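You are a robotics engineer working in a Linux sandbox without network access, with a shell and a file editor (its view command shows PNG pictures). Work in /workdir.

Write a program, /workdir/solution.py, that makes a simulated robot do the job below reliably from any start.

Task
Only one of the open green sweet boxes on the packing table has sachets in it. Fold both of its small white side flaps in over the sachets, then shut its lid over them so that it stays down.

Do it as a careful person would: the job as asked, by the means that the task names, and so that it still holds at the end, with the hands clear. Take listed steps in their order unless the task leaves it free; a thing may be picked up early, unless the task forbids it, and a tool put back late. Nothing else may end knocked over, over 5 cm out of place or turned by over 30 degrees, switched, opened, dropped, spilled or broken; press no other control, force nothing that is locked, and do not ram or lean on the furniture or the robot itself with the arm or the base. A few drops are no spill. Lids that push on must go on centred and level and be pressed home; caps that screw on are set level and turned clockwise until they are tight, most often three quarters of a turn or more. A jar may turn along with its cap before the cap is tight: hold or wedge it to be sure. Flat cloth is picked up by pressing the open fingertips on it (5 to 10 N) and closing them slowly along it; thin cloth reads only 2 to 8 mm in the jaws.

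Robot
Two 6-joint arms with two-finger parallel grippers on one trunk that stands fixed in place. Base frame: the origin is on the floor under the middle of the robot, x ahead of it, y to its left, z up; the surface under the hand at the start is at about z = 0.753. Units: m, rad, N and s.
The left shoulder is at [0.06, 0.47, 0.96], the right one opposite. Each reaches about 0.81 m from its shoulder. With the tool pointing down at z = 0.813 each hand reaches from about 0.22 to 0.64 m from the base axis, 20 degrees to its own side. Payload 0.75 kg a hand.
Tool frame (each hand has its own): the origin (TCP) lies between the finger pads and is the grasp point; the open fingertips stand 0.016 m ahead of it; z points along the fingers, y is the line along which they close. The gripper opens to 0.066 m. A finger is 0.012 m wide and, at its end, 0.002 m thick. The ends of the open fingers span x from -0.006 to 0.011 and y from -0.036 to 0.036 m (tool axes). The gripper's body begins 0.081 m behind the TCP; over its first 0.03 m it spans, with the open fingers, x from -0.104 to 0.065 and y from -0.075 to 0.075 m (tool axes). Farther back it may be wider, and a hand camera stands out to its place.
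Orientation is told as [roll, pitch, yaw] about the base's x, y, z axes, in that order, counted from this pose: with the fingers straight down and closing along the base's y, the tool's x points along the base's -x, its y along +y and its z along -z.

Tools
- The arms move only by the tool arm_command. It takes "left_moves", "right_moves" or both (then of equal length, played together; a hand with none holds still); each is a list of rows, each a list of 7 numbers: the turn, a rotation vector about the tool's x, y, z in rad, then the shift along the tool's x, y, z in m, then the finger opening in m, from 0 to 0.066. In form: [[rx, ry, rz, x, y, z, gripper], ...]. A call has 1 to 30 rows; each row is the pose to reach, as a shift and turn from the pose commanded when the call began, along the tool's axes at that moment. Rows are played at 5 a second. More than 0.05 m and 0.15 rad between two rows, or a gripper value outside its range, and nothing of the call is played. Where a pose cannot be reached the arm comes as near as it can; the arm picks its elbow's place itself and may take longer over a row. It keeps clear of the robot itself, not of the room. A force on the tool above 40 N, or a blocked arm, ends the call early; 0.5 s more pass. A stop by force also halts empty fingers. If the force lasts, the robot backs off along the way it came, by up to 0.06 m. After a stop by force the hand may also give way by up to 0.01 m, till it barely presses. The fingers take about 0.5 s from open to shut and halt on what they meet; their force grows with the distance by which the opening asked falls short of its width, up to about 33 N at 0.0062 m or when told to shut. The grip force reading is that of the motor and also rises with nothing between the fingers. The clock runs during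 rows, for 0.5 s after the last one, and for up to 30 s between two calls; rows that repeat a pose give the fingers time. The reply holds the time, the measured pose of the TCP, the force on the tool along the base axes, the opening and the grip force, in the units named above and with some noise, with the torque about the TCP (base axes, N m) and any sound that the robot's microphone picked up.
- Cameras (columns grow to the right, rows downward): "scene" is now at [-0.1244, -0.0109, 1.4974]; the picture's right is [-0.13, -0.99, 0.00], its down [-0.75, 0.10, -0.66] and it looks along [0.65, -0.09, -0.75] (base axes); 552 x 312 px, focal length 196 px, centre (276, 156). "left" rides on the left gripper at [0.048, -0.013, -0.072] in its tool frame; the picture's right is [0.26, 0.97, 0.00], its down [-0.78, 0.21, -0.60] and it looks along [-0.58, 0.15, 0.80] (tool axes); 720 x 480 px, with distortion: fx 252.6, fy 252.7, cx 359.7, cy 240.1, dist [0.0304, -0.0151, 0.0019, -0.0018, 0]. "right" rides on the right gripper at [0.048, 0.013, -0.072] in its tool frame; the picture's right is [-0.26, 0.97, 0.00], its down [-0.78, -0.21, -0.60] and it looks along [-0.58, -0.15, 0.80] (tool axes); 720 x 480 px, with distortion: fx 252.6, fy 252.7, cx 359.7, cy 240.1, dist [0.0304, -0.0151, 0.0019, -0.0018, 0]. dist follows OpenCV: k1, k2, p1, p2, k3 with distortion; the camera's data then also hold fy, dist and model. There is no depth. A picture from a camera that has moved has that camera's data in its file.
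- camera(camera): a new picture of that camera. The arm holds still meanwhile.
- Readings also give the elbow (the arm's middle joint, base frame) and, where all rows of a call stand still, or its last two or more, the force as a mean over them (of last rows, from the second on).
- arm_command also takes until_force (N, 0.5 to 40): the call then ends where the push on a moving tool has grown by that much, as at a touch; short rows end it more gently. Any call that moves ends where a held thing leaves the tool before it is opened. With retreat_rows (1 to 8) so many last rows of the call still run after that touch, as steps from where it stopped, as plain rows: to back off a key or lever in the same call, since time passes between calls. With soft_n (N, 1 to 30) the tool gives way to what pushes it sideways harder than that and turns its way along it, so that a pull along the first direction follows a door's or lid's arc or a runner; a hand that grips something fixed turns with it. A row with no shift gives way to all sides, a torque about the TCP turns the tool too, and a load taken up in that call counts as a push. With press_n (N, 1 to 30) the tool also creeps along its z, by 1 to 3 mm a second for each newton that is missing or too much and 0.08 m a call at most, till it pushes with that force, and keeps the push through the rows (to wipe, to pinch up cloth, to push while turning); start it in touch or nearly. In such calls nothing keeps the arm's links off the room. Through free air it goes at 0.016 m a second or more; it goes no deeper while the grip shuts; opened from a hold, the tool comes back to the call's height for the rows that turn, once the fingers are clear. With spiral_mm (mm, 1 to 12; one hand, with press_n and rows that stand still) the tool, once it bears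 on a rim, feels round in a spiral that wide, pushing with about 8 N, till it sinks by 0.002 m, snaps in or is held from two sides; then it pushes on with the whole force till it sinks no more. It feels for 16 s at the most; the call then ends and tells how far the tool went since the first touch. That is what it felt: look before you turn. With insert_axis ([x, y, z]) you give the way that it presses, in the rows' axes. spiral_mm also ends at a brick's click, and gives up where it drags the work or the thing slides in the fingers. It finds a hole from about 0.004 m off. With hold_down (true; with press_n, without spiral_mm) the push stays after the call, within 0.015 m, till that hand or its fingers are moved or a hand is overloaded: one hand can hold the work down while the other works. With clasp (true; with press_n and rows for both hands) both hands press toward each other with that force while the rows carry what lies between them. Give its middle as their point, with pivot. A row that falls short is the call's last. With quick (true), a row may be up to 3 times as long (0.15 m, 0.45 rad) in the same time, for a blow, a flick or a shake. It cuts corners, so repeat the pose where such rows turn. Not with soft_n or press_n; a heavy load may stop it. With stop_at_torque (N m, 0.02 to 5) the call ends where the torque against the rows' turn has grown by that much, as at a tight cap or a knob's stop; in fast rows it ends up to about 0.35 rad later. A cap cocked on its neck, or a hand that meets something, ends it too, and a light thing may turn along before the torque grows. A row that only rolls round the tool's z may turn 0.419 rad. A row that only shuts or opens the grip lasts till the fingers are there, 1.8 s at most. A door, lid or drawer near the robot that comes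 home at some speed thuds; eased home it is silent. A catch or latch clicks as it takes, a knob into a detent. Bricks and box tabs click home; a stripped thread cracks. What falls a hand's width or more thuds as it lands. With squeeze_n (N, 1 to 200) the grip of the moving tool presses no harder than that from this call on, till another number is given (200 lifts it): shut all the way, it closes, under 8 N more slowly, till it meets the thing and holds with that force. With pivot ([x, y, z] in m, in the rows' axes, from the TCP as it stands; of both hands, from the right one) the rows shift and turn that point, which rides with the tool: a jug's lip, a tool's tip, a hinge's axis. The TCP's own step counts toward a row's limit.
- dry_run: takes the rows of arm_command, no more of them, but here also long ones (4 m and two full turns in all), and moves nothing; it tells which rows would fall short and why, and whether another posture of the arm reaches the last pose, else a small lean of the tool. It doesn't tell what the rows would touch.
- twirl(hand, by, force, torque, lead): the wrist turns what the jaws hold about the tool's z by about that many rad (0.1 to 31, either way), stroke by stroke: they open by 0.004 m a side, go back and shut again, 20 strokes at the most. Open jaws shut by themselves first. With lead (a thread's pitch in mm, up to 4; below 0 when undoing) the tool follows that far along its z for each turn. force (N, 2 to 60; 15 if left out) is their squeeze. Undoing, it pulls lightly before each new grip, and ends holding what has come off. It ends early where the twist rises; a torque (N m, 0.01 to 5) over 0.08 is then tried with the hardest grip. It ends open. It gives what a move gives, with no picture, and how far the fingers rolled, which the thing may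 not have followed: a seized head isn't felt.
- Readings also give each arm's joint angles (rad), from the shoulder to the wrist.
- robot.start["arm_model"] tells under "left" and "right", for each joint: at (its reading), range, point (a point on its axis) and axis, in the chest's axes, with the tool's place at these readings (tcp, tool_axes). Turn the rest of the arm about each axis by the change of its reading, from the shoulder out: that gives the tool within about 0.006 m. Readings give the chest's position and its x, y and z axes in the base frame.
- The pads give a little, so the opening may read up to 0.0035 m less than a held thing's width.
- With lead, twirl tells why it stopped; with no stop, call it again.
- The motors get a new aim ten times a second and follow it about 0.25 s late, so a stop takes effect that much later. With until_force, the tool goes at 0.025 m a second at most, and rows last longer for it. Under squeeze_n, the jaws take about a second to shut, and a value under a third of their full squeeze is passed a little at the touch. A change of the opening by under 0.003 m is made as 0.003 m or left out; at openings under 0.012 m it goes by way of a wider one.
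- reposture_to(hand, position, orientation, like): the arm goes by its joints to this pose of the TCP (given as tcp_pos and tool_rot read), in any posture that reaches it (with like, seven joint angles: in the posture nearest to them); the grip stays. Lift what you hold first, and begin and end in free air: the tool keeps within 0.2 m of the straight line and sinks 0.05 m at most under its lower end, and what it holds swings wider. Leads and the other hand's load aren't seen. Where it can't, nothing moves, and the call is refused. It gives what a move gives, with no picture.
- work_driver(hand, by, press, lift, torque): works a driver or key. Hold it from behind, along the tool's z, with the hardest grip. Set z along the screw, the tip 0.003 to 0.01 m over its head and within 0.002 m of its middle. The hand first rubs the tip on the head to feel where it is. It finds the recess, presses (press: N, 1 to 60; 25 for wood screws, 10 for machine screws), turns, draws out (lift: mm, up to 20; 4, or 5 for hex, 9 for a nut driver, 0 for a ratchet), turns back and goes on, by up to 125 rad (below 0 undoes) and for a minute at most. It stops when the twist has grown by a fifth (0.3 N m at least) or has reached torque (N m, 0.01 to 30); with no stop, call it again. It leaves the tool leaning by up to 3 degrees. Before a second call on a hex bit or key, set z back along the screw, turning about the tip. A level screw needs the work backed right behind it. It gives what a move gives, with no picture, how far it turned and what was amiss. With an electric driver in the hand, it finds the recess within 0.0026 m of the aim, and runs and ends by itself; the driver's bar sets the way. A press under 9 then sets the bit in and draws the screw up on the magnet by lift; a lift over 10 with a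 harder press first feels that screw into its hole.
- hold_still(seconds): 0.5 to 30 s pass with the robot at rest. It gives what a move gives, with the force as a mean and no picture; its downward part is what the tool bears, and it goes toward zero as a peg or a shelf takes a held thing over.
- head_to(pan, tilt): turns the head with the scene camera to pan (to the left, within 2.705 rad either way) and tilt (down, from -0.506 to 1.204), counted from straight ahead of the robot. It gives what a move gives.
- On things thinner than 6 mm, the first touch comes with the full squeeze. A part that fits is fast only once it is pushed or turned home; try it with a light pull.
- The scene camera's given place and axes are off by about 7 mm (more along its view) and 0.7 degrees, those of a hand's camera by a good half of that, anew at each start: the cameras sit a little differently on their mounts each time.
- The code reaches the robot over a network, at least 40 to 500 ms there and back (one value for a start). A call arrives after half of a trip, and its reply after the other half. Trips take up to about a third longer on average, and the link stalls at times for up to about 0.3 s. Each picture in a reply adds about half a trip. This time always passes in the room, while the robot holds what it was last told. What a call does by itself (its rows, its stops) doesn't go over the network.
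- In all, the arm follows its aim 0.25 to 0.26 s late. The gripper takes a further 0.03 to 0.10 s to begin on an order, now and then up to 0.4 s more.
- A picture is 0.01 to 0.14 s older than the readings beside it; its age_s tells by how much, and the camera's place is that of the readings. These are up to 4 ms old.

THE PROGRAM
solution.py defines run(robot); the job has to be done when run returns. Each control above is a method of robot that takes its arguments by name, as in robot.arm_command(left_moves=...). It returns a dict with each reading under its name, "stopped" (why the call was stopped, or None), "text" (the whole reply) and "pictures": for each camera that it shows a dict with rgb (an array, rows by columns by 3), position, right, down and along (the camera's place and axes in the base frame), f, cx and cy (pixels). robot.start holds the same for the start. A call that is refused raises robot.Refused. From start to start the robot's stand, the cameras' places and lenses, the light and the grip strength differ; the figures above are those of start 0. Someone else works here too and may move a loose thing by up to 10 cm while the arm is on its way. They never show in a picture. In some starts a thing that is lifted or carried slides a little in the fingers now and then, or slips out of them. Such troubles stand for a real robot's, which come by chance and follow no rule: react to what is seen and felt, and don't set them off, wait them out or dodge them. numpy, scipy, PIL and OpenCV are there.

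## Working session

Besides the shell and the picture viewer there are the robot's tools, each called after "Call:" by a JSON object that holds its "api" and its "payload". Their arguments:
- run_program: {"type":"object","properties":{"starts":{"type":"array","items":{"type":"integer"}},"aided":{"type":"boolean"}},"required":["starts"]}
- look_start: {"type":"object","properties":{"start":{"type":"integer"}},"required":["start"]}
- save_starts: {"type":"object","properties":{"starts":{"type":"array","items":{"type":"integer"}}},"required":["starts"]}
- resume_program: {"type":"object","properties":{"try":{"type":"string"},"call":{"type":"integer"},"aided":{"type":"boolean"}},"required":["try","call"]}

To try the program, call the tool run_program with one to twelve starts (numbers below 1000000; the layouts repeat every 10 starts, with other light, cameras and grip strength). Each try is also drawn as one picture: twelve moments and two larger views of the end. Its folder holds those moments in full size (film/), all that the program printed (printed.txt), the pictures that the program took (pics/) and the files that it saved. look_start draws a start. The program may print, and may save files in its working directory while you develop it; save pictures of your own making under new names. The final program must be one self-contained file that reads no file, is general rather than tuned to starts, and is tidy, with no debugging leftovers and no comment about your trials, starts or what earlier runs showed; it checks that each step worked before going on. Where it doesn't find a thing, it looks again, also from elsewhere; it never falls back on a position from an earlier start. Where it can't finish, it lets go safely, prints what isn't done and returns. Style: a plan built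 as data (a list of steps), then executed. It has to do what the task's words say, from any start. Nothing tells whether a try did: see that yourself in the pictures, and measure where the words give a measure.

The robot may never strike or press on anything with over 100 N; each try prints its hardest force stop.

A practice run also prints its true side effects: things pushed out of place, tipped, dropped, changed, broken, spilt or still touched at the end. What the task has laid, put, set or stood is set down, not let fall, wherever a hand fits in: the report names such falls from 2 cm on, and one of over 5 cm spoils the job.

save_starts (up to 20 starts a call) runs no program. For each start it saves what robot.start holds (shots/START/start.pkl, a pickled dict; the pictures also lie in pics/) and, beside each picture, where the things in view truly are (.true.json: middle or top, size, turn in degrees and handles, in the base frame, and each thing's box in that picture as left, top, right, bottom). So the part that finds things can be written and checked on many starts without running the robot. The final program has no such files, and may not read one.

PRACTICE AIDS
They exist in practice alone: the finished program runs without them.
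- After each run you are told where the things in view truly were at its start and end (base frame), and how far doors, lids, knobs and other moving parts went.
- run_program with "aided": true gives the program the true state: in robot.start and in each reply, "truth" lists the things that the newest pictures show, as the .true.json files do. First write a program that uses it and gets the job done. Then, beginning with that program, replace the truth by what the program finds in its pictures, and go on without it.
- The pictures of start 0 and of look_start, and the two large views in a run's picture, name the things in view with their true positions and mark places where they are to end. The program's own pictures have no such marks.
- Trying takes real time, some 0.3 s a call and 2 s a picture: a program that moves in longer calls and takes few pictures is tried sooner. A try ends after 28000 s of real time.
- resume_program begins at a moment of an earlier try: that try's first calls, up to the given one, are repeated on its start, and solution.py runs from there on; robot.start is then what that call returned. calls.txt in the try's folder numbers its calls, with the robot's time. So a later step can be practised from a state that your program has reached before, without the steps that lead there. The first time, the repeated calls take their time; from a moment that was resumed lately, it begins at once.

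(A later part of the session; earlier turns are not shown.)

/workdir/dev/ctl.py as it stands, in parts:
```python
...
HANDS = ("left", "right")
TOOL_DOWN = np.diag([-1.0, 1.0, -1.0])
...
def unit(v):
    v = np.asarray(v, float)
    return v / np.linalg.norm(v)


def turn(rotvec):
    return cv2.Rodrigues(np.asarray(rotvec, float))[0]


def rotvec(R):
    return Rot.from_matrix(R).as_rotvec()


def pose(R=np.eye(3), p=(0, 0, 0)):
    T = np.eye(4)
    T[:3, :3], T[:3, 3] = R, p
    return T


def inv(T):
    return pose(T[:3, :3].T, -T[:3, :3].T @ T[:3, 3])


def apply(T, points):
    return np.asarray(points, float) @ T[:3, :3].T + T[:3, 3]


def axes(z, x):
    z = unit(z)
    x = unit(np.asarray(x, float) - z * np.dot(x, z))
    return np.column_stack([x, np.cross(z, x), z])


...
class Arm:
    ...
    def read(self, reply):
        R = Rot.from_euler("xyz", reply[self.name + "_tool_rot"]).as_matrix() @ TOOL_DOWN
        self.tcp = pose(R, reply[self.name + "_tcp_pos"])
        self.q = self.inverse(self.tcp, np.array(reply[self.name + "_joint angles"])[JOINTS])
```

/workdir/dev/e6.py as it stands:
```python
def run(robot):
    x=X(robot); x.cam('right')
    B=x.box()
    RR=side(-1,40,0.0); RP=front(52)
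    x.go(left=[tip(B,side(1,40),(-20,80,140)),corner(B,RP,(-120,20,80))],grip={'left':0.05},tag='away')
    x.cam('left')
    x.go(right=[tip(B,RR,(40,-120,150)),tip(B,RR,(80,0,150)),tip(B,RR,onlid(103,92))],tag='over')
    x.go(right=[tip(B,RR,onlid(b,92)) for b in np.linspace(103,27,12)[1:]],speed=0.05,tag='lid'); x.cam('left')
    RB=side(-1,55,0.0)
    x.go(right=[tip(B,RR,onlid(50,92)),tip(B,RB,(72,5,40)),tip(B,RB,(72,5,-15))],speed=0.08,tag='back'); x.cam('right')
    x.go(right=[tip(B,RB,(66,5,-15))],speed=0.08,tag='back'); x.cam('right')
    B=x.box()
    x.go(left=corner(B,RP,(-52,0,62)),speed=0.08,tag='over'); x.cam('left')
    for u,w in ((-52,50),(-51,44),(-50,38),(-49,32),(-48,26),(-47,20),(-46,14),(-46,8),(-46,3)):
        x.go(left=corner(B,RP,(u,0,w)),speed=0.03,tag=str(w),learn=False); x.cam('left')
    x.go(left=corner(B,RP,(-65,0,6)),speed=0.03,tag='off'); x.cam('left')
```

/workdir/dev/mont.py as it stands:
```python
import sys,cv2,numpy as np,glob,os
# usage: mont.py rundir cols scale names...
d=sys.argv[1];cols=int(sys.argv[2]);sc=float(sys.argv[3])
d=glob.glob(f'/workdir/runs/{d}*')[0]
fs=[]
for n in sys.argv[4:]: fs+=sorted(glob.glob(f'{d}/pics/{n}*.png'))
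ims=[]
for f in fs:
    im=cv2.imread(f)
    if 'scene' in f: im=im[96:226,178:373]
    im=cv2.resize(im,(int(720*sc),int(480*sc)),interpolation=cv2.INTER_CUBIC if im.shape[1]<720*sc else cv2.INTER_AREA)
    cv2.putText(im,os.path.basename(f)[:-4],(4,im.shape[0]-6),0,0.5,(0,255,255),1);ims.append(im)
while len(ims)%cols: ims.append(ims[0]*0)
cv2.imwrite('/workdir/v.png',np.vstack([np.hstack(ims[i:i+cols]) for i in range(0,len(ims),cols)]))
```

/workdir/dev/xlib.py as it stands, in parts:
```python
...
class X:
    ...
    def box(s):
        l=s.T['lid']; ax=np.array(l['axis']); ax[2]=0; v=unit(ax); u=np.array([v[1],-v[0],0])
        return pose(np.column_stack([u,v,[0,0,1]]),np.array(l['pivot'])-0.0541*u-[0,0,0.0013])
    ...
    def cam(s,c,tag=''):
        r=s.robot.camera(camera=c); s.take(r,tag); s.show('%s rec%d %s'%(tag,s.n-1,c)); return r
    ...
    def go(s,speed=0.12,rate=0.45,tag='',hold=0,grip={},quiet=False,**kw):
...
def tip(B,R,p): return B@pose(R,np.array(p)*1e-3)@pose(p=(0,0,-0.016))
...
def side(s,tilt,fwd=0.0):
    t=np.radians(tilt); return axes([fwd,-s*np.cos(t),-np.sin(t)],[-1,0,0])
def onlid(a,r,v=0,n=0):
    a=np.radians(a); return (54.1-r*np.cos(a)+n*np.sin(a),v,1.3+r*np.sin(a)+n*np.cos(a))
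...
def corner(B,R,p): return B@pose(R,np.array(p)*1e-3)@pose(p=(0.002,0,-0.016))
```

View /workdir/v.png

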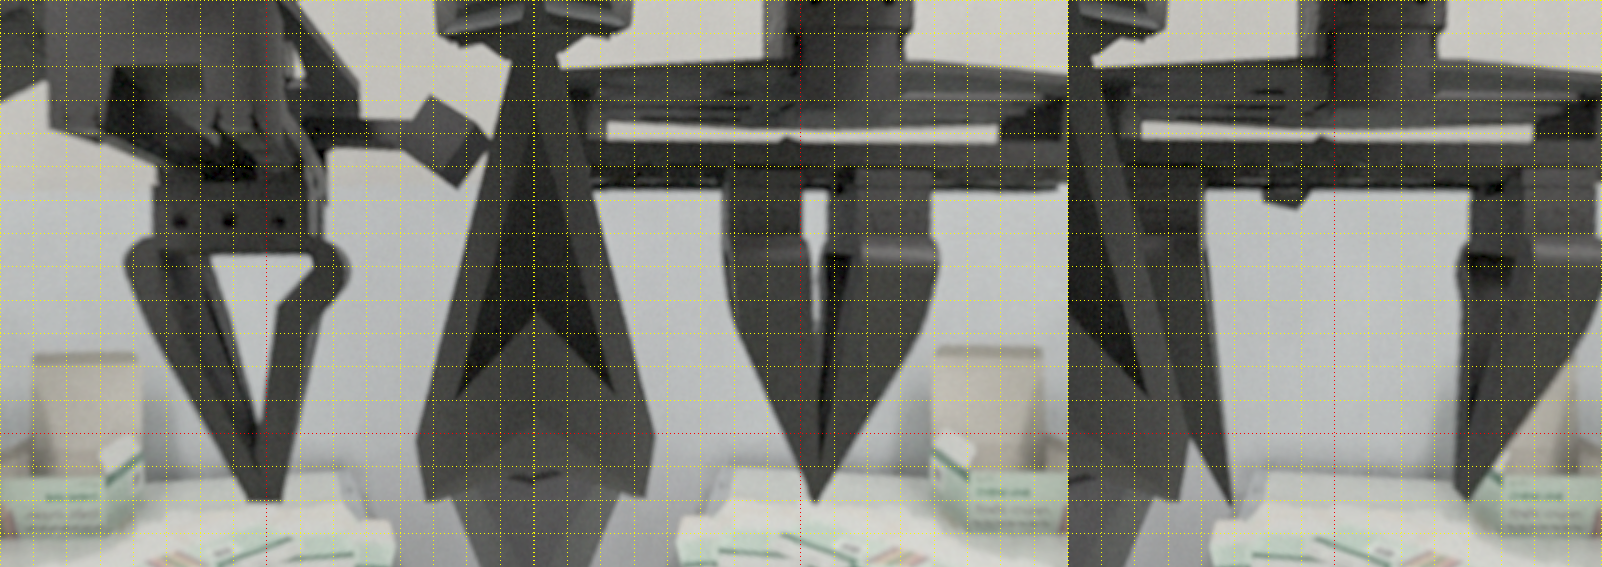

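```bash
cd /workdir/dev; cat >> xlib.py <<'E'
import builtins
def print(*a):
    with open('log.txt','a') as f: builtins.print(*a,file=f)
E
python3 - <<'E'
s=open('e6.py').read()
s=s.replace("[tip(B,side(1,40),(-20,80,140)),corner(B,RP,(-120,20,80))]","[tip(B,side(1,30),(10,60,150)),tip(B,side(1,30),(-90,60,150)),corner(B,RP,(-110,20,120))]")
s=s.replace("    x.cam('left')\n","    x.cam('left'); B=x.box()\n",1)
s=s.replace("RB=side(-1,55,0.0)","RB=side(-1,55,0.0); B=x.box()")
open('e6.py','w').write(s)
E
cat ctl.py xlib.py e6.py > ../solution.py
```

```text
(no output)
```

Call:
{"api": "resume_program", "payload": {"try": "005_start0", "call": 36, "aided": true}}

```text
start 0: the program ran to its end; ended at 68 s after 34 calls; force stops 0; side effects: box was pushed out of place; box lid is still touched; picture: runs/008_start0/film.png
truly, at the start (base frame, m): left packed box left dust flap middle [0.396, 0.047, 0.83], turned to 60.0 degrees (shut 0.0, open 150.0); left packed box right dust flap middle [0.357, -0.078, 0.83], turned to 60.0 degrees (shut 0.0, open 150.0); left packed box lid middle [0.424, -0.03, 0.873], turned to 88.0 degrees (shut 0.0, open 115.0); left packed box tuck flap middle [0.416, -0.028, 0.933], turned to 62.1 degrees (shut 10.0, open 80.0); packed sweet box middle [0.374, -0.015, 0.786], turned -107.0 degrees; sweet sachet middle [0.376, -0.015, 0.776], turned -17.0 degrees; right packed box left dust flap middle [0.396, -0.171, 0.818], turned to -0.0 degrees (shut 0.0, open 150.0); sweet sachet middle [0.376, -0.015, 0.77], turned -17.0 degrees; sweet sachet middle [0.377, -0.005, 0.764], turned -17.0 degrees; sweet sachet middle [0.377, 0.005, 0.758], turned -17.0 degrees; right packed box lid middle [0.41,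 -0.229, 0.82], turned to -0.0 degrees (shut 0.0, open 115.0); right packed box tuck flap middle [0.361, -0.244, 0.81], turned to 10.0 degrees (shut 10.0, open 80.0); tuck flap middle [0.457, 0.293, 0.754], turned to -0.3 degrees (shut 0.0, open 90.0); tuck flap middle [0.458, 0.297, 0.755], turned to -0.3 degrees (shut 0.0, open 90.0); packed sweet box middle [0.41, -0.229, 0.786], turned -74.0 degrees; tuck flap middle [0.41, 0.348, 0.76], turned to -0.0 degrees (shut 0.0, open 90.0)
truly, at the end (base frame, m): left packed box lid middle [0.357, -0.002, 0.833], turned to 0.3 degrees (shut 0.0, open 115.0); left packed box tuck flap middle [0.302, 0.018, 0.812], turned to 80.0 degrees (shut 10.0, open 80.0); packed sweet box middle [0.365, -0.005, 0.8], turned -110.0 degrees; sweet sachet middle [0.592, -0.037, 0.756], turned -90.0 degrees; sweet sachet middle [0.61, -0.097, 0.779], turned -76.0 degrees; sweet sachet middle [0.6, -0.13, 0.756], turned 96.0 degrees; right packed box lid middle [0.41, -0.229, 0.82], turned to -0.0 degrees (shut 0.0, open 115.0); packed sweet box middle [0.41, -0.229, 0.786], turned -74.0 degrees; sweet sachet middle [0.58, -0.181, 0.762], turned -54.0 degrees; sweet sachet middle [0.687, -0.025, 0.774], turned -56.0 degrees; sweet sachet middle [0.597, -0.225, 0.764], turned -44.0 degrees; sweet sachet middle [0.693, -0.041, 0.769], turned -132.0 degrees; sweet sachet middle [0.522, -0.292, 0.756], turned 145.0 degrees; sweet sachet middle [0.722, -0.071, 0.762], turned -48.0 degrees; sweet sachet middle [0.715, 0.06, 0.774], turned -73.0 degrees; sweet sachet middle [0.648, 0.173, 0.756], turned -174.0 degrees
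truly, parts that move: left packed box left dust flap turns from 0 (shut) to 150 (open) degrees: 60 at the start, -0 to 60 on the way, -0 at the end; left packed box right dust flap turns from 0 (shut) to 150 (open) degrees: 60 at the start, -0 to 60 on the way, -0 at the end; left packed box lid turns from 0 (shut) to 115 (open) degrees: 88 at the start, 0.2 to 88 on the way, 0.3 at the end; left packed box tuck flap turns from 10 (shut) to 80 (open) degrees: 62.1 at the start, 58.6 to 80 on the way, 80 at the end; right packed box left dust flap turns from 0 (shut) to 150 (open) degrees: -0 at the start, -0 to -0 on the way, -0 at the end; right packed box lid turns from 0 (shut) to 115 (open) degrees: -0 at the start, -0 to -0 on the way, -0 at the end; right packed box tuck flap turns from 10 (shut) to 80 (open) degrees: 10 at the start, 10 to 10 on the way, 10 at the end; tuck flap turns from 0 (shut) to 90 (open) degrees: -0.3 at the start, -0.3 to -0.3 on the way, -0.3 at the end
```

```bash
cd /workdir; cat runs/008*/log.txt | sed 's/left=-0.0 righ=-0.0//'; ls runs/008*/pics | grep png | tr '\n' ' '
```

```text
 rec0 right t=34.8  lid=83.2 tuck=61.0 ([0.376, -0.013, 0.786], -107.0, 0)
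   away l t=40.1 err [-0.3 -1.1 -0.4] [-0.2  0.5  0.1] F [-2.6, 15.6, -1.9] q5=0.90 
 rec1 left t=40.1  lid=69.1 tuck=59.3 ([0.38, -0.013, 0.786], -107.0, 0)
   over r t=43.8 err [-0.4 -0.4 -0.6] [-0.   0.   0.1] F [3.5, 0.8, 5.5] q5=0.49 
   lid r t=49.2 err [-0.  -0.7 -0.6] [ 0.1 -0.2  0.1] F [2.0, 1.4, 4.3] q5=0.28 
 rec2 left t=49.2  lid=23.2 tuck=59.3 ([0.38, -0.013, 0.786], -107.0, 0)
   back r t=53.1 err [ 0.8 -2.2 -0.5] [-0.1  0.  -0.1] F [3.6, 1.8, 6.0] q5=0.49 
 rec3 right t=53.1  lid=22.5 tuck=59.3 ([0.38, -0.013, 0.786], -107.0, 0)
   back r t=54.2 err [-0.7 -0.2 -4.3] [-0.3  0.3 -0.1] F [15.4, 12.7, -6.5] q5=0.48 
 rec4 right t=54.2  lid=22.5 tuck=59.3 ([0.376, -0.009, 0.786], -110.0, 0)
   over l t=56.1 err [-0.5  0.4 -0.9] [ 0.1 -0.   0.1] F [-6.2, 15.4, 1.8] q5=0.74 
 rec5 left t=56.1  lid=22.5 tuck=59.3 ([0.376, -0.009, 0.786], -110.0, 0)
   50 l t=57.4 err [ 0.4  0.2 -0.2] [-0.   0.3  0. ] F [1.3, -5.6, 6.3] q5=0.72 
 rec6 left t=57.4  lid=22.5 tuck=59.3 ([0.376, -0.009, 0.786], -110.0, 0)
   44 l t=58.3 err [-1.6 -0.6 -0.2] [ 0.1 -0.  -0. ] F [2.0, -3.6, 5.9] q5=0.71 
 rec7 left t=58.3  lid=21.5 tuck=59.3 ([0.376, -0.009, 0.786], -110.0, 0)
   38 l t=59.4 err [-0.3 -0.3  0.1] [ 0.1  0.2 -0.1] F [-0.8, -3.8, 5.5] q5=0.70 
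 rec8 left t=59.4  lid=17.8 tuck=58.6 ([0.376, -0.009, 0.786], -110.0, 0)
   32 l t=60.5 err [-0.  -0.2 -0.5] [0.1 0.2 0. ] F [0.0, -4.6, 5.0] q5=0.69 
 rec9 left t=60.5  lid=12.8 tuck=58.6 ([0.376, -0.009, 0.786], -110.0, 0)
   26 l t=61.4 err [ 0.3  0.7 -0.5] [0.1 0.1 0.1] F [0.3, -4.6, 5.2] q5=0.68 
 rec10 left t=61.4  lid=8.9 tuck=58.6 ([0.376, -0.008, 0.786], -110.0, 0)
   20 l t=62.2 err [ 0.1  1.  -1.2] [ 0.2  0.2 -0.1] F [-0.6, -0.6, 5.3] q5=0.66 
 rec11 left t=62.2  lid=5.3 tuck=58.6 ([0.376, -0.008, 0.786], -110.0, 0)
   14 l t=63.5 err [-0.3 -1.4 -0.1] [-0.1 -0.1 -0.2] F [-5.0, 14.6, 4.5] q5=0.65 
 rec12 left t=63.5  lid=2.9 tuck=58.6 ([0.376, -0.008, 0.786], -110.0, 0)
   8 l t=64.8 err [ 1.1 -0.6  1.3] [-0.2 -0.   0. ] F [0.9, -1.4, 6.8] q5=0.65 
 rec13 left t=64.8  lid=0.5 tuck=72.2 ([0.376, -0.008, 0.786], -110.0, 0)
   3 l t=65.9 err [ 1.1 -1.2  5.4] [-0.3 -0.3  0.1] F [0.0, -0.5, 10.7] q5=0.65 
 rec14 left t=65.9  lid=0.2 tuck=80.0 ([0.376, -0.009, 0.786], -110.0, 0)
   off l t=67.6 err [ 0.4 -1.2  1.8] [-0.2 -0.2  0.1] F [5.5, -13.3, -4.2] q5=0.65 
 rec15 left t=67.6  lid=0.3 tuck=80.0 ([0.365, -0.005, 0.8], -110.0, 16)
043_right.png 046_right.png 049_left.png 053_left.png 055_right.png 058_right.png 060_left.png 062_left.png 064_left.png 067_left.png 069_left.png 071_left.png 073_left.png 075_left.png 078_left.png 080_left.png 082_left.png 
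```

```bash
cd /workdir; python3 dev/mont.py 008 3 0.75 043 049 053 058 064 071
```

```text
(no output)
```

View /workdir/v.png

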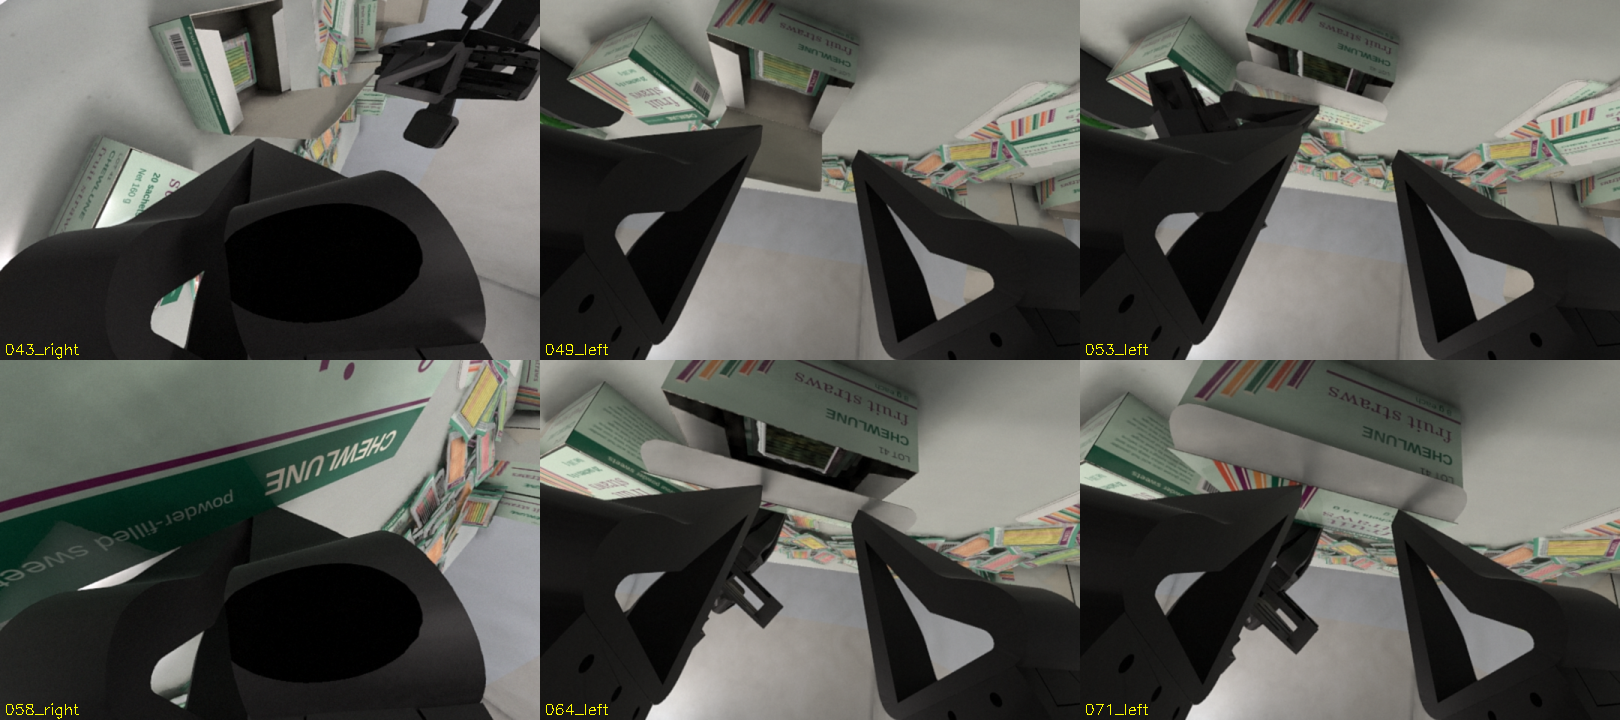

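```bash
cd /workdir
cd dev; cat > tips.py <<'E'
import pickle
from ctl import *
np.set_printoptions(precision=2,suppress=True,linewidth=200)
ims=[]
for s in range(20):
    d=pickle.load(open(f'../shots/{s}/start.pkl','rb'))
    for h in HANDS[:1]:
        p=d['pictures'][h]
        T=pose(Rot.from_euler('xyz',d[h+'_tool_rot']).as_matrix()@TOOL_DOWN,d[h+'_tcp_pos'])
        C=inv(T)@pose(np.array([p['right'],p['down'],p['along']]).T,p['position'])
        if s<8: print(s,C[:3,3]*1e3,np.degrees(rotvec(C[:3,:3])),p['f'],p['cx'],p['cy'],p['dist'])
        K=np.array([[p['f'],0,p['cx']],[0,p['fy'],p['cy']],[0,0,1]])
        P=np.array([[x,y,.016] for y in(-.033,.033) for x in(-.006,0,.006)])
        uv=cv2.projectPoints(apply(inv(C),P),np.zeros(3),np.zeros(3),K,p['dist'])[0][:,0]
        im=cv2.resize(p['rgb'][130:250,220:500,::-1],None,fx=2,fy=2)
        for u in uv: cv2.circle(im,tuple(((u-(220,130))*2).astype(int)),2,(0,0,255),-1)
        if s<12:ims.append(im)
cv2.imwrite('../v.png',np.vstack([np.hstack(ims[i:i+3]) for i in range(0,12,3)]))
E
python3 tips.py
```

```text
0 [ 48.83 -13.13 -72.53] [-31.25 -23.95  72.47] 252.6 359.7 240.1 [ 0.03 -0.02  0.   -0.    0.  ]
1 [ 48.97 -12.98 -72.75] [-31.21 -24.    72.31] 252.6 359.7 240.1 [ 0.03 -0.02  0.   -0.    0.  ]
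2 [ 48.98 -12.98 -72.65] [-31.22 -24.02  72.35] 252.6 359.7 240.1 [ 0.03 -0.02  0.   -0.    0.  ]
3 [ 48.96 -12.87 -72.79] [-31.18 -24.01  72.54] 252.6 359.7 240.1 [ 0.03 -0.02  0.   -0.    0.  ]
4 [ 48.86 -12.99 -72.76] [-31.35 -23.95  72.5 ] 252.6 359.7 240.1 [ 0.03 -0.02  0.   -0.    0.  ]
5 [ 49.11 -12.87 -72.89] [-31.18 -23.99  72.43] 252.6 359.7 240.1 [ 0.03 -0.02  0.   -0.    0.  ]
6 [ 49.03 -12.8  -72.61] [-31.   -23.93  72.4 ] 252.6 359.7 240.1 [ 0.03 -0.02  0.   -0.    0.  ]
7 [ 48.75 -12.75 -72.38] [-31.17 -24.23  72.5 ] 252.6 359.7 240.1 [ 0.03 -0.02  0.   -0.    0.  ]
```

View /workdir/v.png

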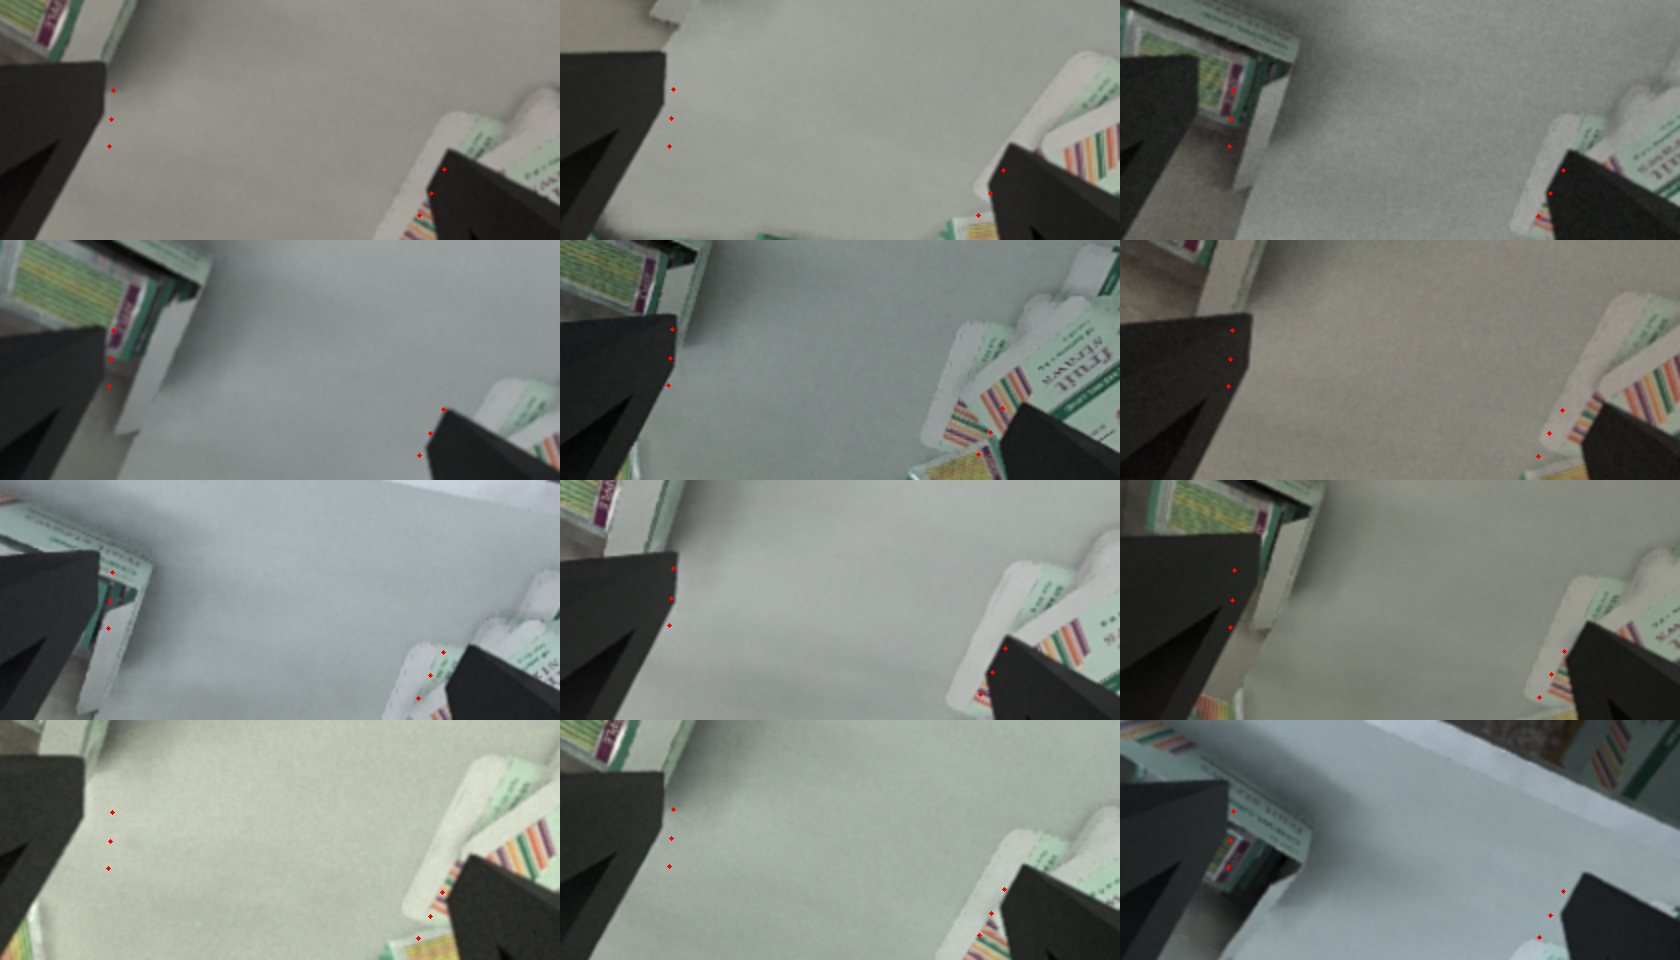

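```bash
cd /workdir/dev; cat > fing.py <<'E'
import pickle
from ctl import *
from scipy.optimize import least_squares
from scipy.ndimage import map_coordinates as mc
np.set_printoptions(precision=2,suppress=True,linewidth=200)
def prj(p,X):
    x,y=X[...,0]/X[...,2],X[...,1]/X[...,2];k1,k2,p1,p2,_=p['dist'];r=x*x+y*y;g=1+k1*r+k2*r*r
    return np.stack([p['f']*(x*g+2*p1*x*y+p2*(r+2*x*x))+p['cx'],p['fy']*(y*g+p1*(r+2*y*y)+2*p2*x*y)+p['cy']],-1)
D=[]
for s in range(20):
    d=pickle.load(open(f'../shots/{s}/start.pkl','rb'))
    for h in HANDS:
        p=d['pictures'][h]
        T=pose(Rot.from_euler('xyz',d[h+'_tool_rot']).as_matrix()@TOOL_DOWN,d[h+'_tcp_pos'])
        C=inv(T)@pose(np.array([p['right'],p['down'],p['along']]).T,p['position'])
        g=cv2.GaussianBlur(p['rgb'].mean(2),(0,0),.7)
        D.append(dict(p=p,C=C,g=g,w=d[h+'_grip_width'],e=np.zeros(6)))
# outline: inner far, A, B, outer far  (x, y beyond the jaw face, z) mm
G=np.array([[-25,0,-34],[0.5,0,16],[10.5,0.5,16],[17,14,-14.]])
def pts(d,G,e):
    out=[]
    for sg in(-1,1):
        P=G*1e-3*[1,sg,1]+[0,sg*d['w']/2,0]
        for i,(n,lo) in enumerate(((20,.05),(6,.25),(14,.08))):
            t=np.linspace(lo,1-lo,n)[:,None];X=P[i]+t*(P[i+1]-P[i])
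            Ci=inv(pose(turn(e[3:]*.01)@d['C'][:3,:3],d['C'][:3,3]+e[:3]*1e-3))
            uv=prj(d['p'],apply(Ci,X));tv=unit(uv[-1]-uv[0]);nn=np.array([tv[1],-tv[0]])*sg
            out.append(np.c_[uv,np.tile(nn,(n,1))])
    return np.vstack(out)
def meas(d,R):
    a=pts(d,G,d['e']);o=np.arange(-R,R+.1,.25);P=a[:,None,:2]+o[None,:,None]*a[:,None,2:]
    S=lambda k:mc(d['g'],[P[...,1]+k*a[:,None,3],P[...,0]+k*a[:,None,2]],order=1)
    r=(S(.7)-S(-.7))*(S(-3)<60)/(S(-3)+20);k=r.argmax(1)
    d['m']=P[np.arange(len(k)),k];d['n']=a[:,2:];d['ok']=r.max(1)>.1
res=lambda d,G,e:np.r_[((pts(d,G,e)[:,:2]-d['m'])*d['n']).sum(1)*d['ok']/.5,e[:3]/3,e[3:]/.6]
for d in D:
    best=[]
    for x in np.arange(-8,8.1,1):
        for y in np.arange(-8,8.1,1):
            a=pts(d,G,np.array([x,y,0,0,0,0]));S=lambda k:np.clip(mc(d['g'],[a[:,1]+k*a[:,3],a[:,0]+k*a[:,2]],order=1),35,70)
            best.append(((S(5)-S(-5)+S(10)-S(-10)).sum(),x,y))
    d['e'][:2]=max(best)[1:]
    for R in(14,8,5):
        meas(d,R);d['e']=least_squares(lambda e:res(d,G,e),d['e'],loss='soft_l1').x
free=[0,1,3,4,6,7,9,10]
for it in range(3):
    for d in D: meas(d,5 if it<1 else 3)
    def f(x):
        g=G.copy();g.flat[free]=x[:8];E=x[8:].reshape(-1,6)
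        return np.concatenate([res(d,g,e) for d,e in zip(D,E)]+[g.flat[[4,7]]/.02])
    m=86;sp=np.zeros((m*40+2,248),bool);sp[:,:8]=1
    for i in range(40): sp[i*m:i*m+m,8+6*i:14+6*i]=1
    r=least_squares(f,np.r_[G.flat[free],np.concatenate([d['e'] for d in D])],loss='soft_l1',jac_sparsity=sp,max_nfev=25)
    G.flat[free]=r.x[:8]
    for d,e in zip(D,r.x[8:].reshape(-1,6)): d['e']=e
    print(G.tolist(),np.median(abs(r.fun))*.5)
E=np.array([d['e'] for d in D]);print(E[0::2].mean(0),E[1::2].mean(0),E.std(0));print(E[:4])
ims=[]
for d in D[:4]+D[22:24]:
    im=d['p']['rgb'][:,:,::-1].copy()
    for u in pts(d,G,d['e']): cv2.circle(im,tuple(np.round(u[:2]).astype(int)),1,(0,0,255),-1)
    ims.append(im[120:420,100:620])
cv2.imwrite('../v.png',np.vstack([np.hstack(ims[i:i+3]) for i in range(0,6,3)]))
E
time python3 fing.py
```

```text
[[-14.057620449169727, 2.238541491041871, -34.0], [-0.3269549459489142, -1.8295430233509612e-06, 16.0], [9.610193602116873, 0.019258335943648116, 16.0], [16.86697744179934, 8.542613287698448, -14.0]] 0.14086982996169847
[[-16.65521400780064, 3.8725045219960754, -34.0], [-0.42781987677138816, -0.08898459681153152, 16.0], [9.814733137871908, 0.05157472747083191, 16.0], [16.095962212387967, 12.1638849319228, -14.0]] 0.14144855461452266
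[[-16.877287384173474, 4.053836674116468, -34.0], [-0.431164570259932, -0.07267832584601054, 16.0], [9.85625727059382, 0.045290062487485884, 16.0], [15.89666659277405, 12.938754640600004, -14.0]] 0.13293128741200616
[-0.92  0.58  0.59  0.17 -0.04 -0.32] [ 0.93 -0.55 -0.48 -0.1   0.15  0.66] [3.45 2.43 4.04 0.65 0.48 1.29]
[[-1.95  1.35 -0.29 -0.17  0.58 -0.34]
 [-5.23  0.88  7.5   0.26  0.95 -0.54]
 [-2.86  2.35 -0.15  0.7  -0.13 -0.33]
 [-2.62 -2.1   1.93 -0.29 -0.66  0.25]]
real	0m23.998s
user	0m23.871s
sys	0m0.250s
```

View /workdir/v.png

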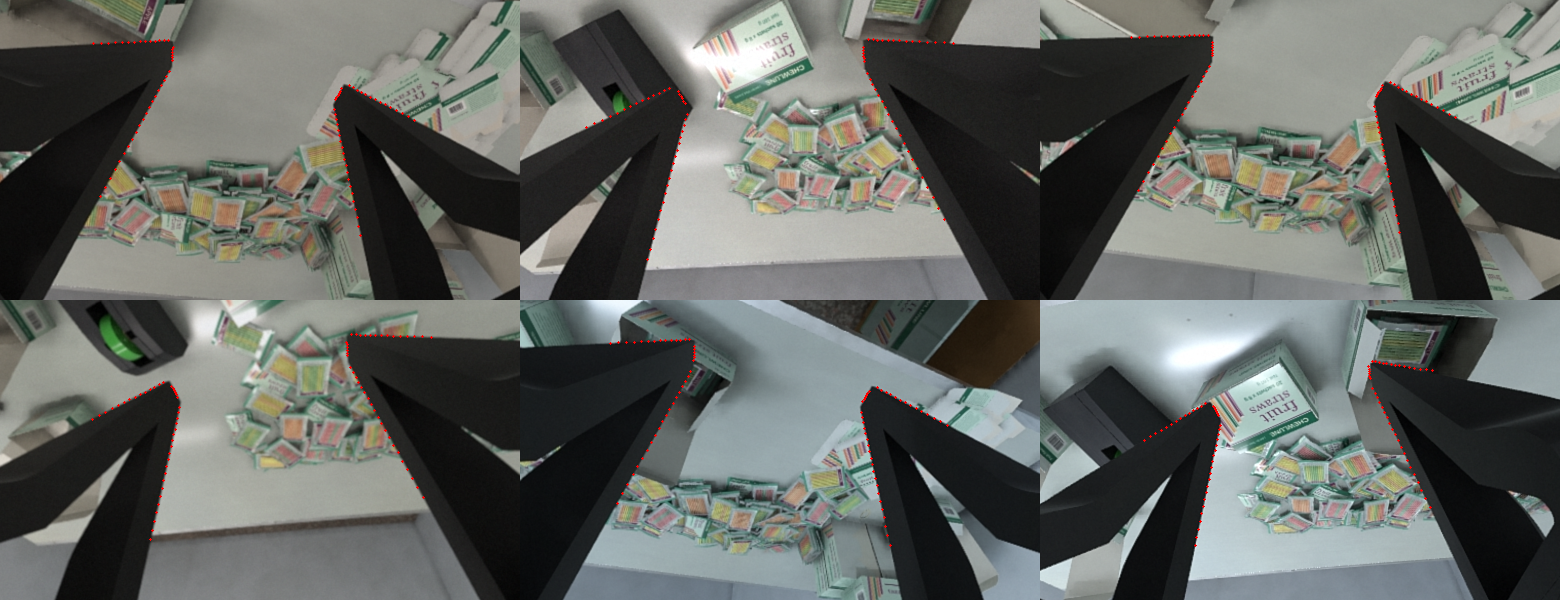

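```bash
cd /workdir/dev; sed -n 16,21p ../runs/005_start0/calls.txt; cat >> xlib.py <<'E'
def flat(s,tilt,yaw):
    t,y=np.radians([tilt,yaw]); d=np.array([np.sin(y),-s*np.cos(y),0])
    return axes(d*np.cos(t)-[0,0,np.sin(t)],[-np.cos(y),-s*np.sin(y),0])
E
cat > e7.py <<'E'
def run(robot):
    x=X(robot); x.cam('right')
    B=x.box()
    RP=flat(1,32,45); RR=side(-1,30,-0.05)
    x.go(left=[tip(B,side(1,55,.15),(-20,130,100)),tip(B,RP,(-20,100,140)),tip(B,RP,(41,0,135))],right=[tip(B,RR,(-10,-150,90))],tag='over')
    x.cam('left'); x.cam('right')
    for w in (118,112,106):
        x.go(left=tip(B,RP,(41,0,w)),speed=0.03,tag=str(w),learn=False); x.cam('right')
    prev=83
    for a in (75,65,55,45,35,25,15,10,6,3,1):
        x.go(left=[tip(B,RP,onlid(b,103)) for b in np.linspace(prev,a,3)[1:]],speed=0.03,tag=str(a),learn=False); x.cam('right'); prev=a
        if a in (45,15,1): x.cam('left')
    x.go(left=tip(B,RP,(-65,0,12)),speed=0.03,tag='off'); x.cam('left')
E
cat ctl.py xlib.py e7.py > ../solution.py
```

```text
16 13.3 s arm_command
17 13.4 s camera
18 15.0 s arm_command
19 18.1 s arm_command
20 18.2 s camera
21 19.9 s arm_command
```

Call:
{"api": "resume_program", "payload": {"try": "005_start0", "call": 18, "aided": true}}

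```text
start 0: the program ran to its end; ended at 43 s after 39 calls; force stops 0; side effects: none; picture: runs/009_start0/film.png
truly, at the start (base frame, m): left packed box left dust flap middle [0.396, 0.047, 0.83], turned to 60.0 degrees (shut 0.0, open 150.0); left packed box right dust flap middle [0.357, -0.078, 0.83], turned to 60.0 degrees (shut 0.0, open 150.0); left packed box lid middle [0.424, -0.03, 0.873], turned to 88.0 degrees (shut 0.0, open 115.0); left packed box tuck flap middle [0.416, -0.028, 0.933], turned to 62.1 degrees (shut 10.0, open 80.0); packed sweet box middle [0.374, -0.015, 0.786], turned -107.0 degrees; sweet sachet middle [0.376, -0.015, 0.776], turned -17.0 degrees; right packed box left dust flap middle [0.396, -0.171, 0.818], turned to -0.0 degrees (shut 0.0, open 150.0); sweet sachet middle [0.376, -0.015, 0.77], turned -17.0 degrees; sweet sachet middle [0.377, -0.005, 0.764], turned -17.0 degrees; sweet sachet middle [0.377, 0.005, 0.758], turned -17.0 degrees; right packed box lid middle [0.41, -0.229, 0.82], turned to -0.0 degrees (shut 0.0, open 115.0); right packed box tuck flap middle [0.361, -0.244, 0.81], turned to 10.0 degrees (shut 10.0, open 80.0); tuck flap middle [0.457, 0.293, 0.754], turned to -0.3 degrees (shut 0.0, open 90.0); tuck flap middle [0.458, 0.297, 0.755], turned to -0.3 degrees (shut 0.0, open 90.0); packed sweet box middle [0.41, -0.229, 0.786], turned -74.0 degrees; tuck flap middle [0.41, 0.348, 0.76], turned to -0.0 degrees (shut 0.0, open 90.0)
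truly, at the end (base frame, m): left packed box right dust flap middle [0.362, -0.07, 0.818], turned to -0.0 degrees (shut 0.0, open 150.0); left packed box lid middle [0.378, -0.013, 0.825], turned to 5.3 degrees (shut 0.0, open 115.0); left packed box tuck flap middle [0.321, 0.005, 0.824], turned to 57.8 degrees (shut 10.0, open 80.0); packed sweet box middle [0.377, -0.013, 0.786], turned -107.0 degrees; right packed box left dust flap middle [0.396, -0.171, 0.818], turned to -0.0 degrees (shut 0.0, open 150.0); right packed box tuck flap middle [0.361, -0.244, 0.81], turned to 10.0 degrees (shut 10.0, open 80.0); right packed box lid middle [0.41, -0.229, 0.82], turned to -0.0 degrees (shut 0.0, open 115.0); packed sweet box middle [0.41, -0.229, 0.786], turned -74.0 degrees; sweet sachet middle [0.592, -0.037, 0.756], turned -90.0 degrees; sweet sachet middle [0.522, -0.292, 0.756], turned 145.0 degrees; sweet sachet middle [0.58, -0.181, 0.762], turned -54.0 degrees; sweet sachet middle [0.6, -0.092, 0.774], turned -70.0 degrees; sweet sachet middle [0.61, -0.097, 0.779], turned -76.0 degrees; tuck flap middle [0.457, 0.293, 0.754], turned to -0.3 degrees (shut 0.0, open 90.0); sweet sachet middle [0.606, -0.116, 0.769], turned -141.0 degrees; sweet sachet middle [0.597, -0.225, 0.764], turned -44.0 degrees
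truly, parts that move: left packed box left dust flap turns from 0 (shut) to 150 (open) degrees: 60 at the start, -0 to 60 on the way, -0 at the end; left packed box right dust flap turns from 0 (shut) to 150 (open) degrees: 60 at the start, -0 to 60 on the way, -0 at the end; left packed box lid turns from 0 (shut) to 115 (open) degrees: 88 at the start, 5.3 to 88.9 on the way, 5.3 at the end; left packed box tuck flap turns from 10 (shut) to 80 (open) degrees: 62.1 at the start, 27.1 to 62.1 on the way, 57.8 at the end; right packed box left dust flap turns from 0 (shut) to 150 (open) degrees: -0 at the start, -0 to -0 on the way, -0 at the end; right packed box lid turns from 0 (shut) to 115 (open) degrees: -0 at the start, -0 to -0 on the way, -0 at the end; right packed box tuck flap turns from 10 (shut) to 80 (open) degrees: 10 at the start, 10 to 10 on the way, 10 at the end; tuck flap turns from 0 (shut) to 90 (open) degrees: -0.3 at the start, -0.3 to -0.3 on the way, -0.3 at the end
```

```bash
cd /workdir; cat runs/009*/log.txt | sed 's/left=-0.0 righ=-0.0//' | sed 's/\] \[.*\] F/] F/'; ls runs/009*/pics | grep png | tr '\n' ' '
```

```text
 rec0 right t=16.6  lid=88.0 tuck=62.1 ([0.376, -0.012, 0.786], -107.0, 0)
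   over l t=21.4 err [-0.2  2.  -3.3] F [-9.1, 11.4, 3.6] q5=0.18 
   over r t=21.4 err [-0.   0.8  1.9] F [11.3, 8.2, -7.1] q5=0.67 
 rec1 left t=21.4  lid=88.0 tuck=62.1 ([0.376, -0.012, 0.786], -107.0, 0)
 rec2 right t=21.4  lid=88.0 tuck=62.1 ([0.376, -0.012, 0.786], -107.0, 0)
   118 l t=23.0 err [-0.4 -0.1 -1.7] F [1.9, 0.1, 3.7] q5=0.18 
 rec3 right t=23.0  lid=87.6 tuck=53.1 ([0.376, -0.012, 0.786], -107.0, 0)
   112 l t=23.9 err [ 0.7 -0.1 -1. ] F [-0.6, -0.2, 4.3] q5=0.18 
 rec4 right t=23.9  lid=88.9 tuck=35.2 ([0.376, -0.012, 0.786], -107.0, 0)
   106 l t=25.1 err [-0.1 -1.   0. ] F [0.6, -2.0, 3.4] q5=0.18 
 rec5 right t=25.1  lid=86.5 tuck=27.1 ([0.376, -0.012, 0.786], -107.0, 0)
   75 l t=26.8 err [-0.  -1.1 -3.5] F [9.6, -11.4, -7.5] q5=0.17 
 rec6 right t=26.8  lid=72.6 tuck=38.5 ([0.377, -0.012, 0.786], -107.0, 0)
   65 l t=28.4 err [-1.   0.4 -4.4] F [9.4, -13.9, -5.9] q5=0.18 
 rec7 right t=28.4  lid=61.3 tuck=57.7 ([0.377, -0.013, 0.786], -107.0, 0)
   55 l t=29.9 err [-1.8 -0.1 -3.8] F [10.1, -13.1, -5.0] q5=0.20 
 rec8 right t=29.9  lid=55.3 tuck=57.7 ([0.377, -0.013, 0.786], -107.0, 0)
   45 l t=31.6 err [-1.  -0.4 -3.3] F [2.2, -4.6, 5.2] q5=0.23 
 rec9 right t=31.6  lid=47.1 tuck=57.7 ([0.377, -0.013, 0.786], -107.0, 0)
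 rec10 left t=31.6  lid=47.1 tuck=57.7 ([0.377, -0.013, 0.786], -107.0, 0)
   35 l t=33.6 err [-0.3 -0.2 -1.5] F [3.3, -3.7, 6.3] q5=0.28 
 rec11 right t=33.6  lid=38.7 tuck=57.7 ([0.377, -0.013, 0.786], -107.0, 0)
   25 l t=35.1 err [-0.8 -0.3 -1.3] F [3.1, -2.8, 6.2] q5=0.33 
 rec12 right t=35.1 righ=-0.0 lid=28.8 tuck=57.7 ([0.377, -0.013, 0.786], -107.0, 0)
   15 l t=36.6 err [-2.  -0.7 -1. ] F [3.5, -3.7, 6.0] q5=0.39 
 rec13 right t=36.6 righ=-0.0 lid=18.9 tuck=57.8 ([0.377, -0.013, 0.786], -107.0, 0)
 rec14 left t=36.6 righ=-0.0 lid=18.8 tuck=57.8 ([0.377, -0.013, 0.786], -107.0, 0)
   10 l t=37.8 err [-0.1 -0.2 -1.2] F [3.2, -4.3, 6.1] q5=0.42 
 rec15 right t=37.8 righ=-0.0 lid=14.2 tuck=57.8 ([0.377, -0.013, 0.786], -107.0, 0)
   6 l t=39.0 err [-1.4 -0.6 -1.4] F [4.0, -3.8, 6.6] q5=0.43 
 rec16 right t=39.0 righ=-0.0 lid=9.7 tuck=57.8 ([0.377, -0.013, 0.786], -107.0, 0)
   3 l t=40.0 err [-1.5  0.1 -2.5] F [1.3, -2.1, 6.2] q5=0.45 
 rec17 right t=40.0 righ=-0.0 lid=6.1 tuck=57.8 ([0.377, -0.013, 0.786], -107.0, 0)
   1 l t=41.3 err [ 2.9 -2.2  2.3] F [-5.8, 10.0, 6.7] q5=0.46 
 rec18 right t=41.3 righ=-0.0 lid=5.3 tuck=57.8 ([0.377, -0.013, 0.786], -107.0, 0)
 rec19 left t=41.3 righ=-0.0 lid=5.3 tuck=57.8 ([0.377, -0.013, 0.786], -107.0, 0)
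   off l t=43.1 err [-1.6 -1.4 -1.4] F [5.8, -10.1, -12.0] q5=0.46 
 rec20 left t=43.1 righ=-0.0 lid=5.3 tuck=57.8 ([0.377, -0.013, 0.786], -107.0, 0)
024_right.png 027_left.png 028_right.png 030_right.png 032_right.png 034_right.png 037_right.png 039_right.png 041_right.png 043_right.png 044_left.png 047_right.png 049_right.png 051_right.png 052_left.png 055_right.png 057_right.png 059_right.png 061_right.png 062_left.png 065_left.png 
```

```bash
cd /workdir; python3 dev/mont.py 009 3 0.8 027 034 037 052 061 065
```

```text
(no output)
```

View /workdir/v.png

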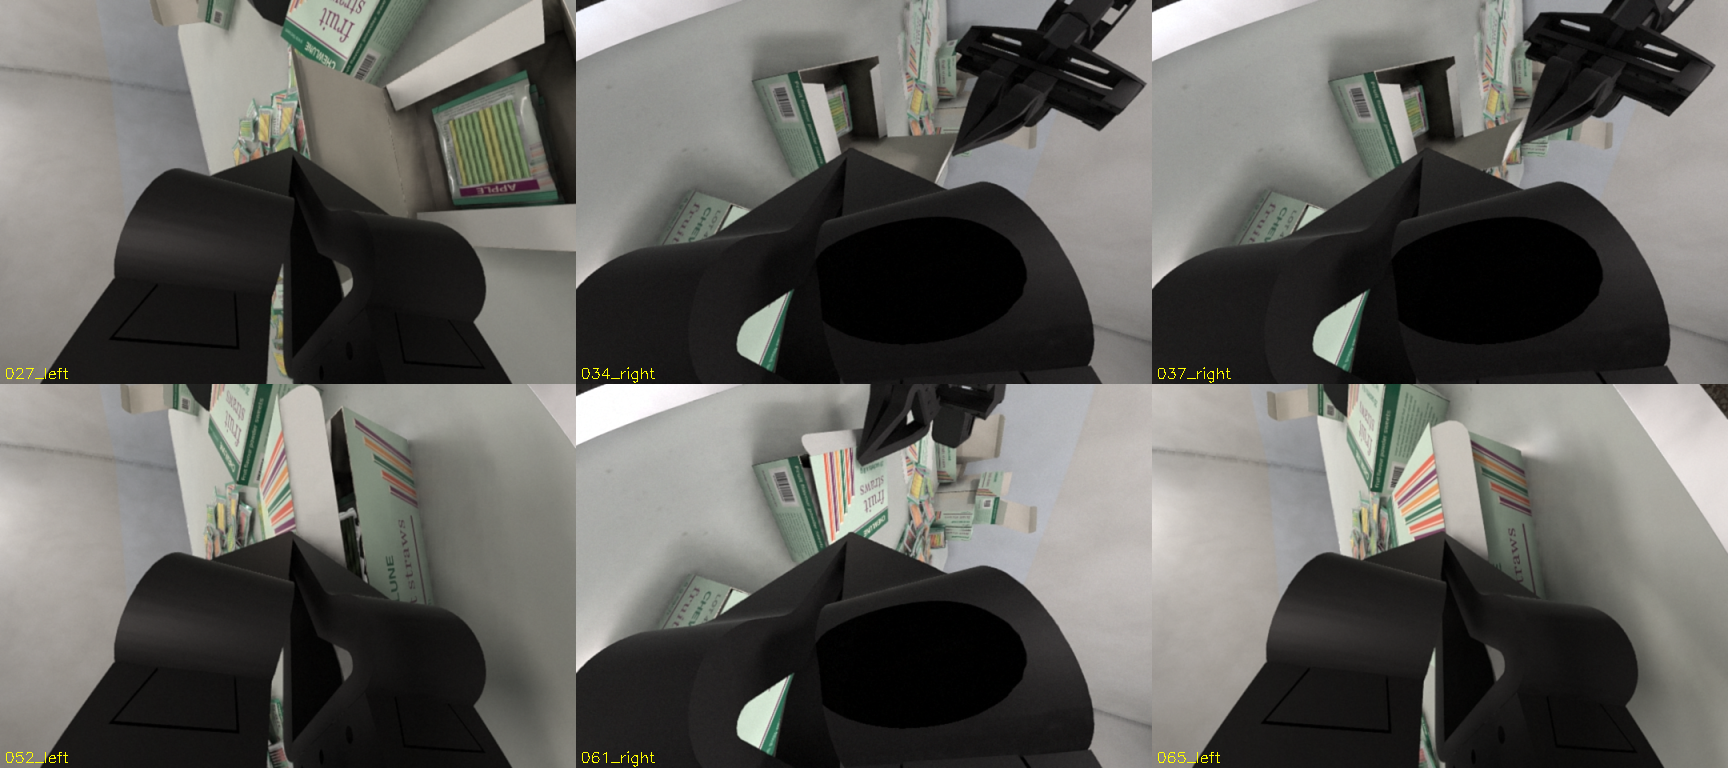

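```bash
cd /workdir/dev; python3 - <<'E'
import pickle,numpy as np,cv2
rows=[]
for s in (2,5,11,18):
    d=pickle.load(open(f'../shots/{s}/start.pkl','rb'));row=[]
    for c in ('scene','right'):
        im=d['pictures'][c]['rgb'].astype(np.float32)
        import json
        t=[t for t in json.load(open(f'../shots/{s}/pics/000_{c}.true.json'))['things'] if t['name']=='packed sweet box' and 'box' in t]
        b=max(t,key=lambda t:t['centre'][1])['box'];cx,cy=(b[0]+b[2])/2,(b[1]+b[3])/2
        k=3.3 if c=='scene' else 1.2
        M=np.float32([[k,0,150-k*cx],[0,k,130-k*cy]])
        L=np.log(cv2.GaussianBlur(im,(0,0),.7)+12)
        g=L[...,1]-L[...,0];bl=L[...,2]-L[...,1]
        W=lambda a:cv2.warpAffine(a,M,(300,240),flags=cv2.INTER_LINEAR)
        ok=W(im).mean(2)>90
        row+=[W(im)[...,::-1]]+[np.repeat(np.clip(128+(W(a)-np.median(W(a)[ok]))*900,0,255)[...,None],3,2) for a in(g,bl)]
    rows.append(np.hstack(row))
cv2.imwrite('../v.png',np.vstack(rows))
E
```

```text
[ WARN:0@0.116] global loadsave.cpp:1063 imwrite_ Unsupported depth image for selected encoder is fallbacked to CV_8U.
```

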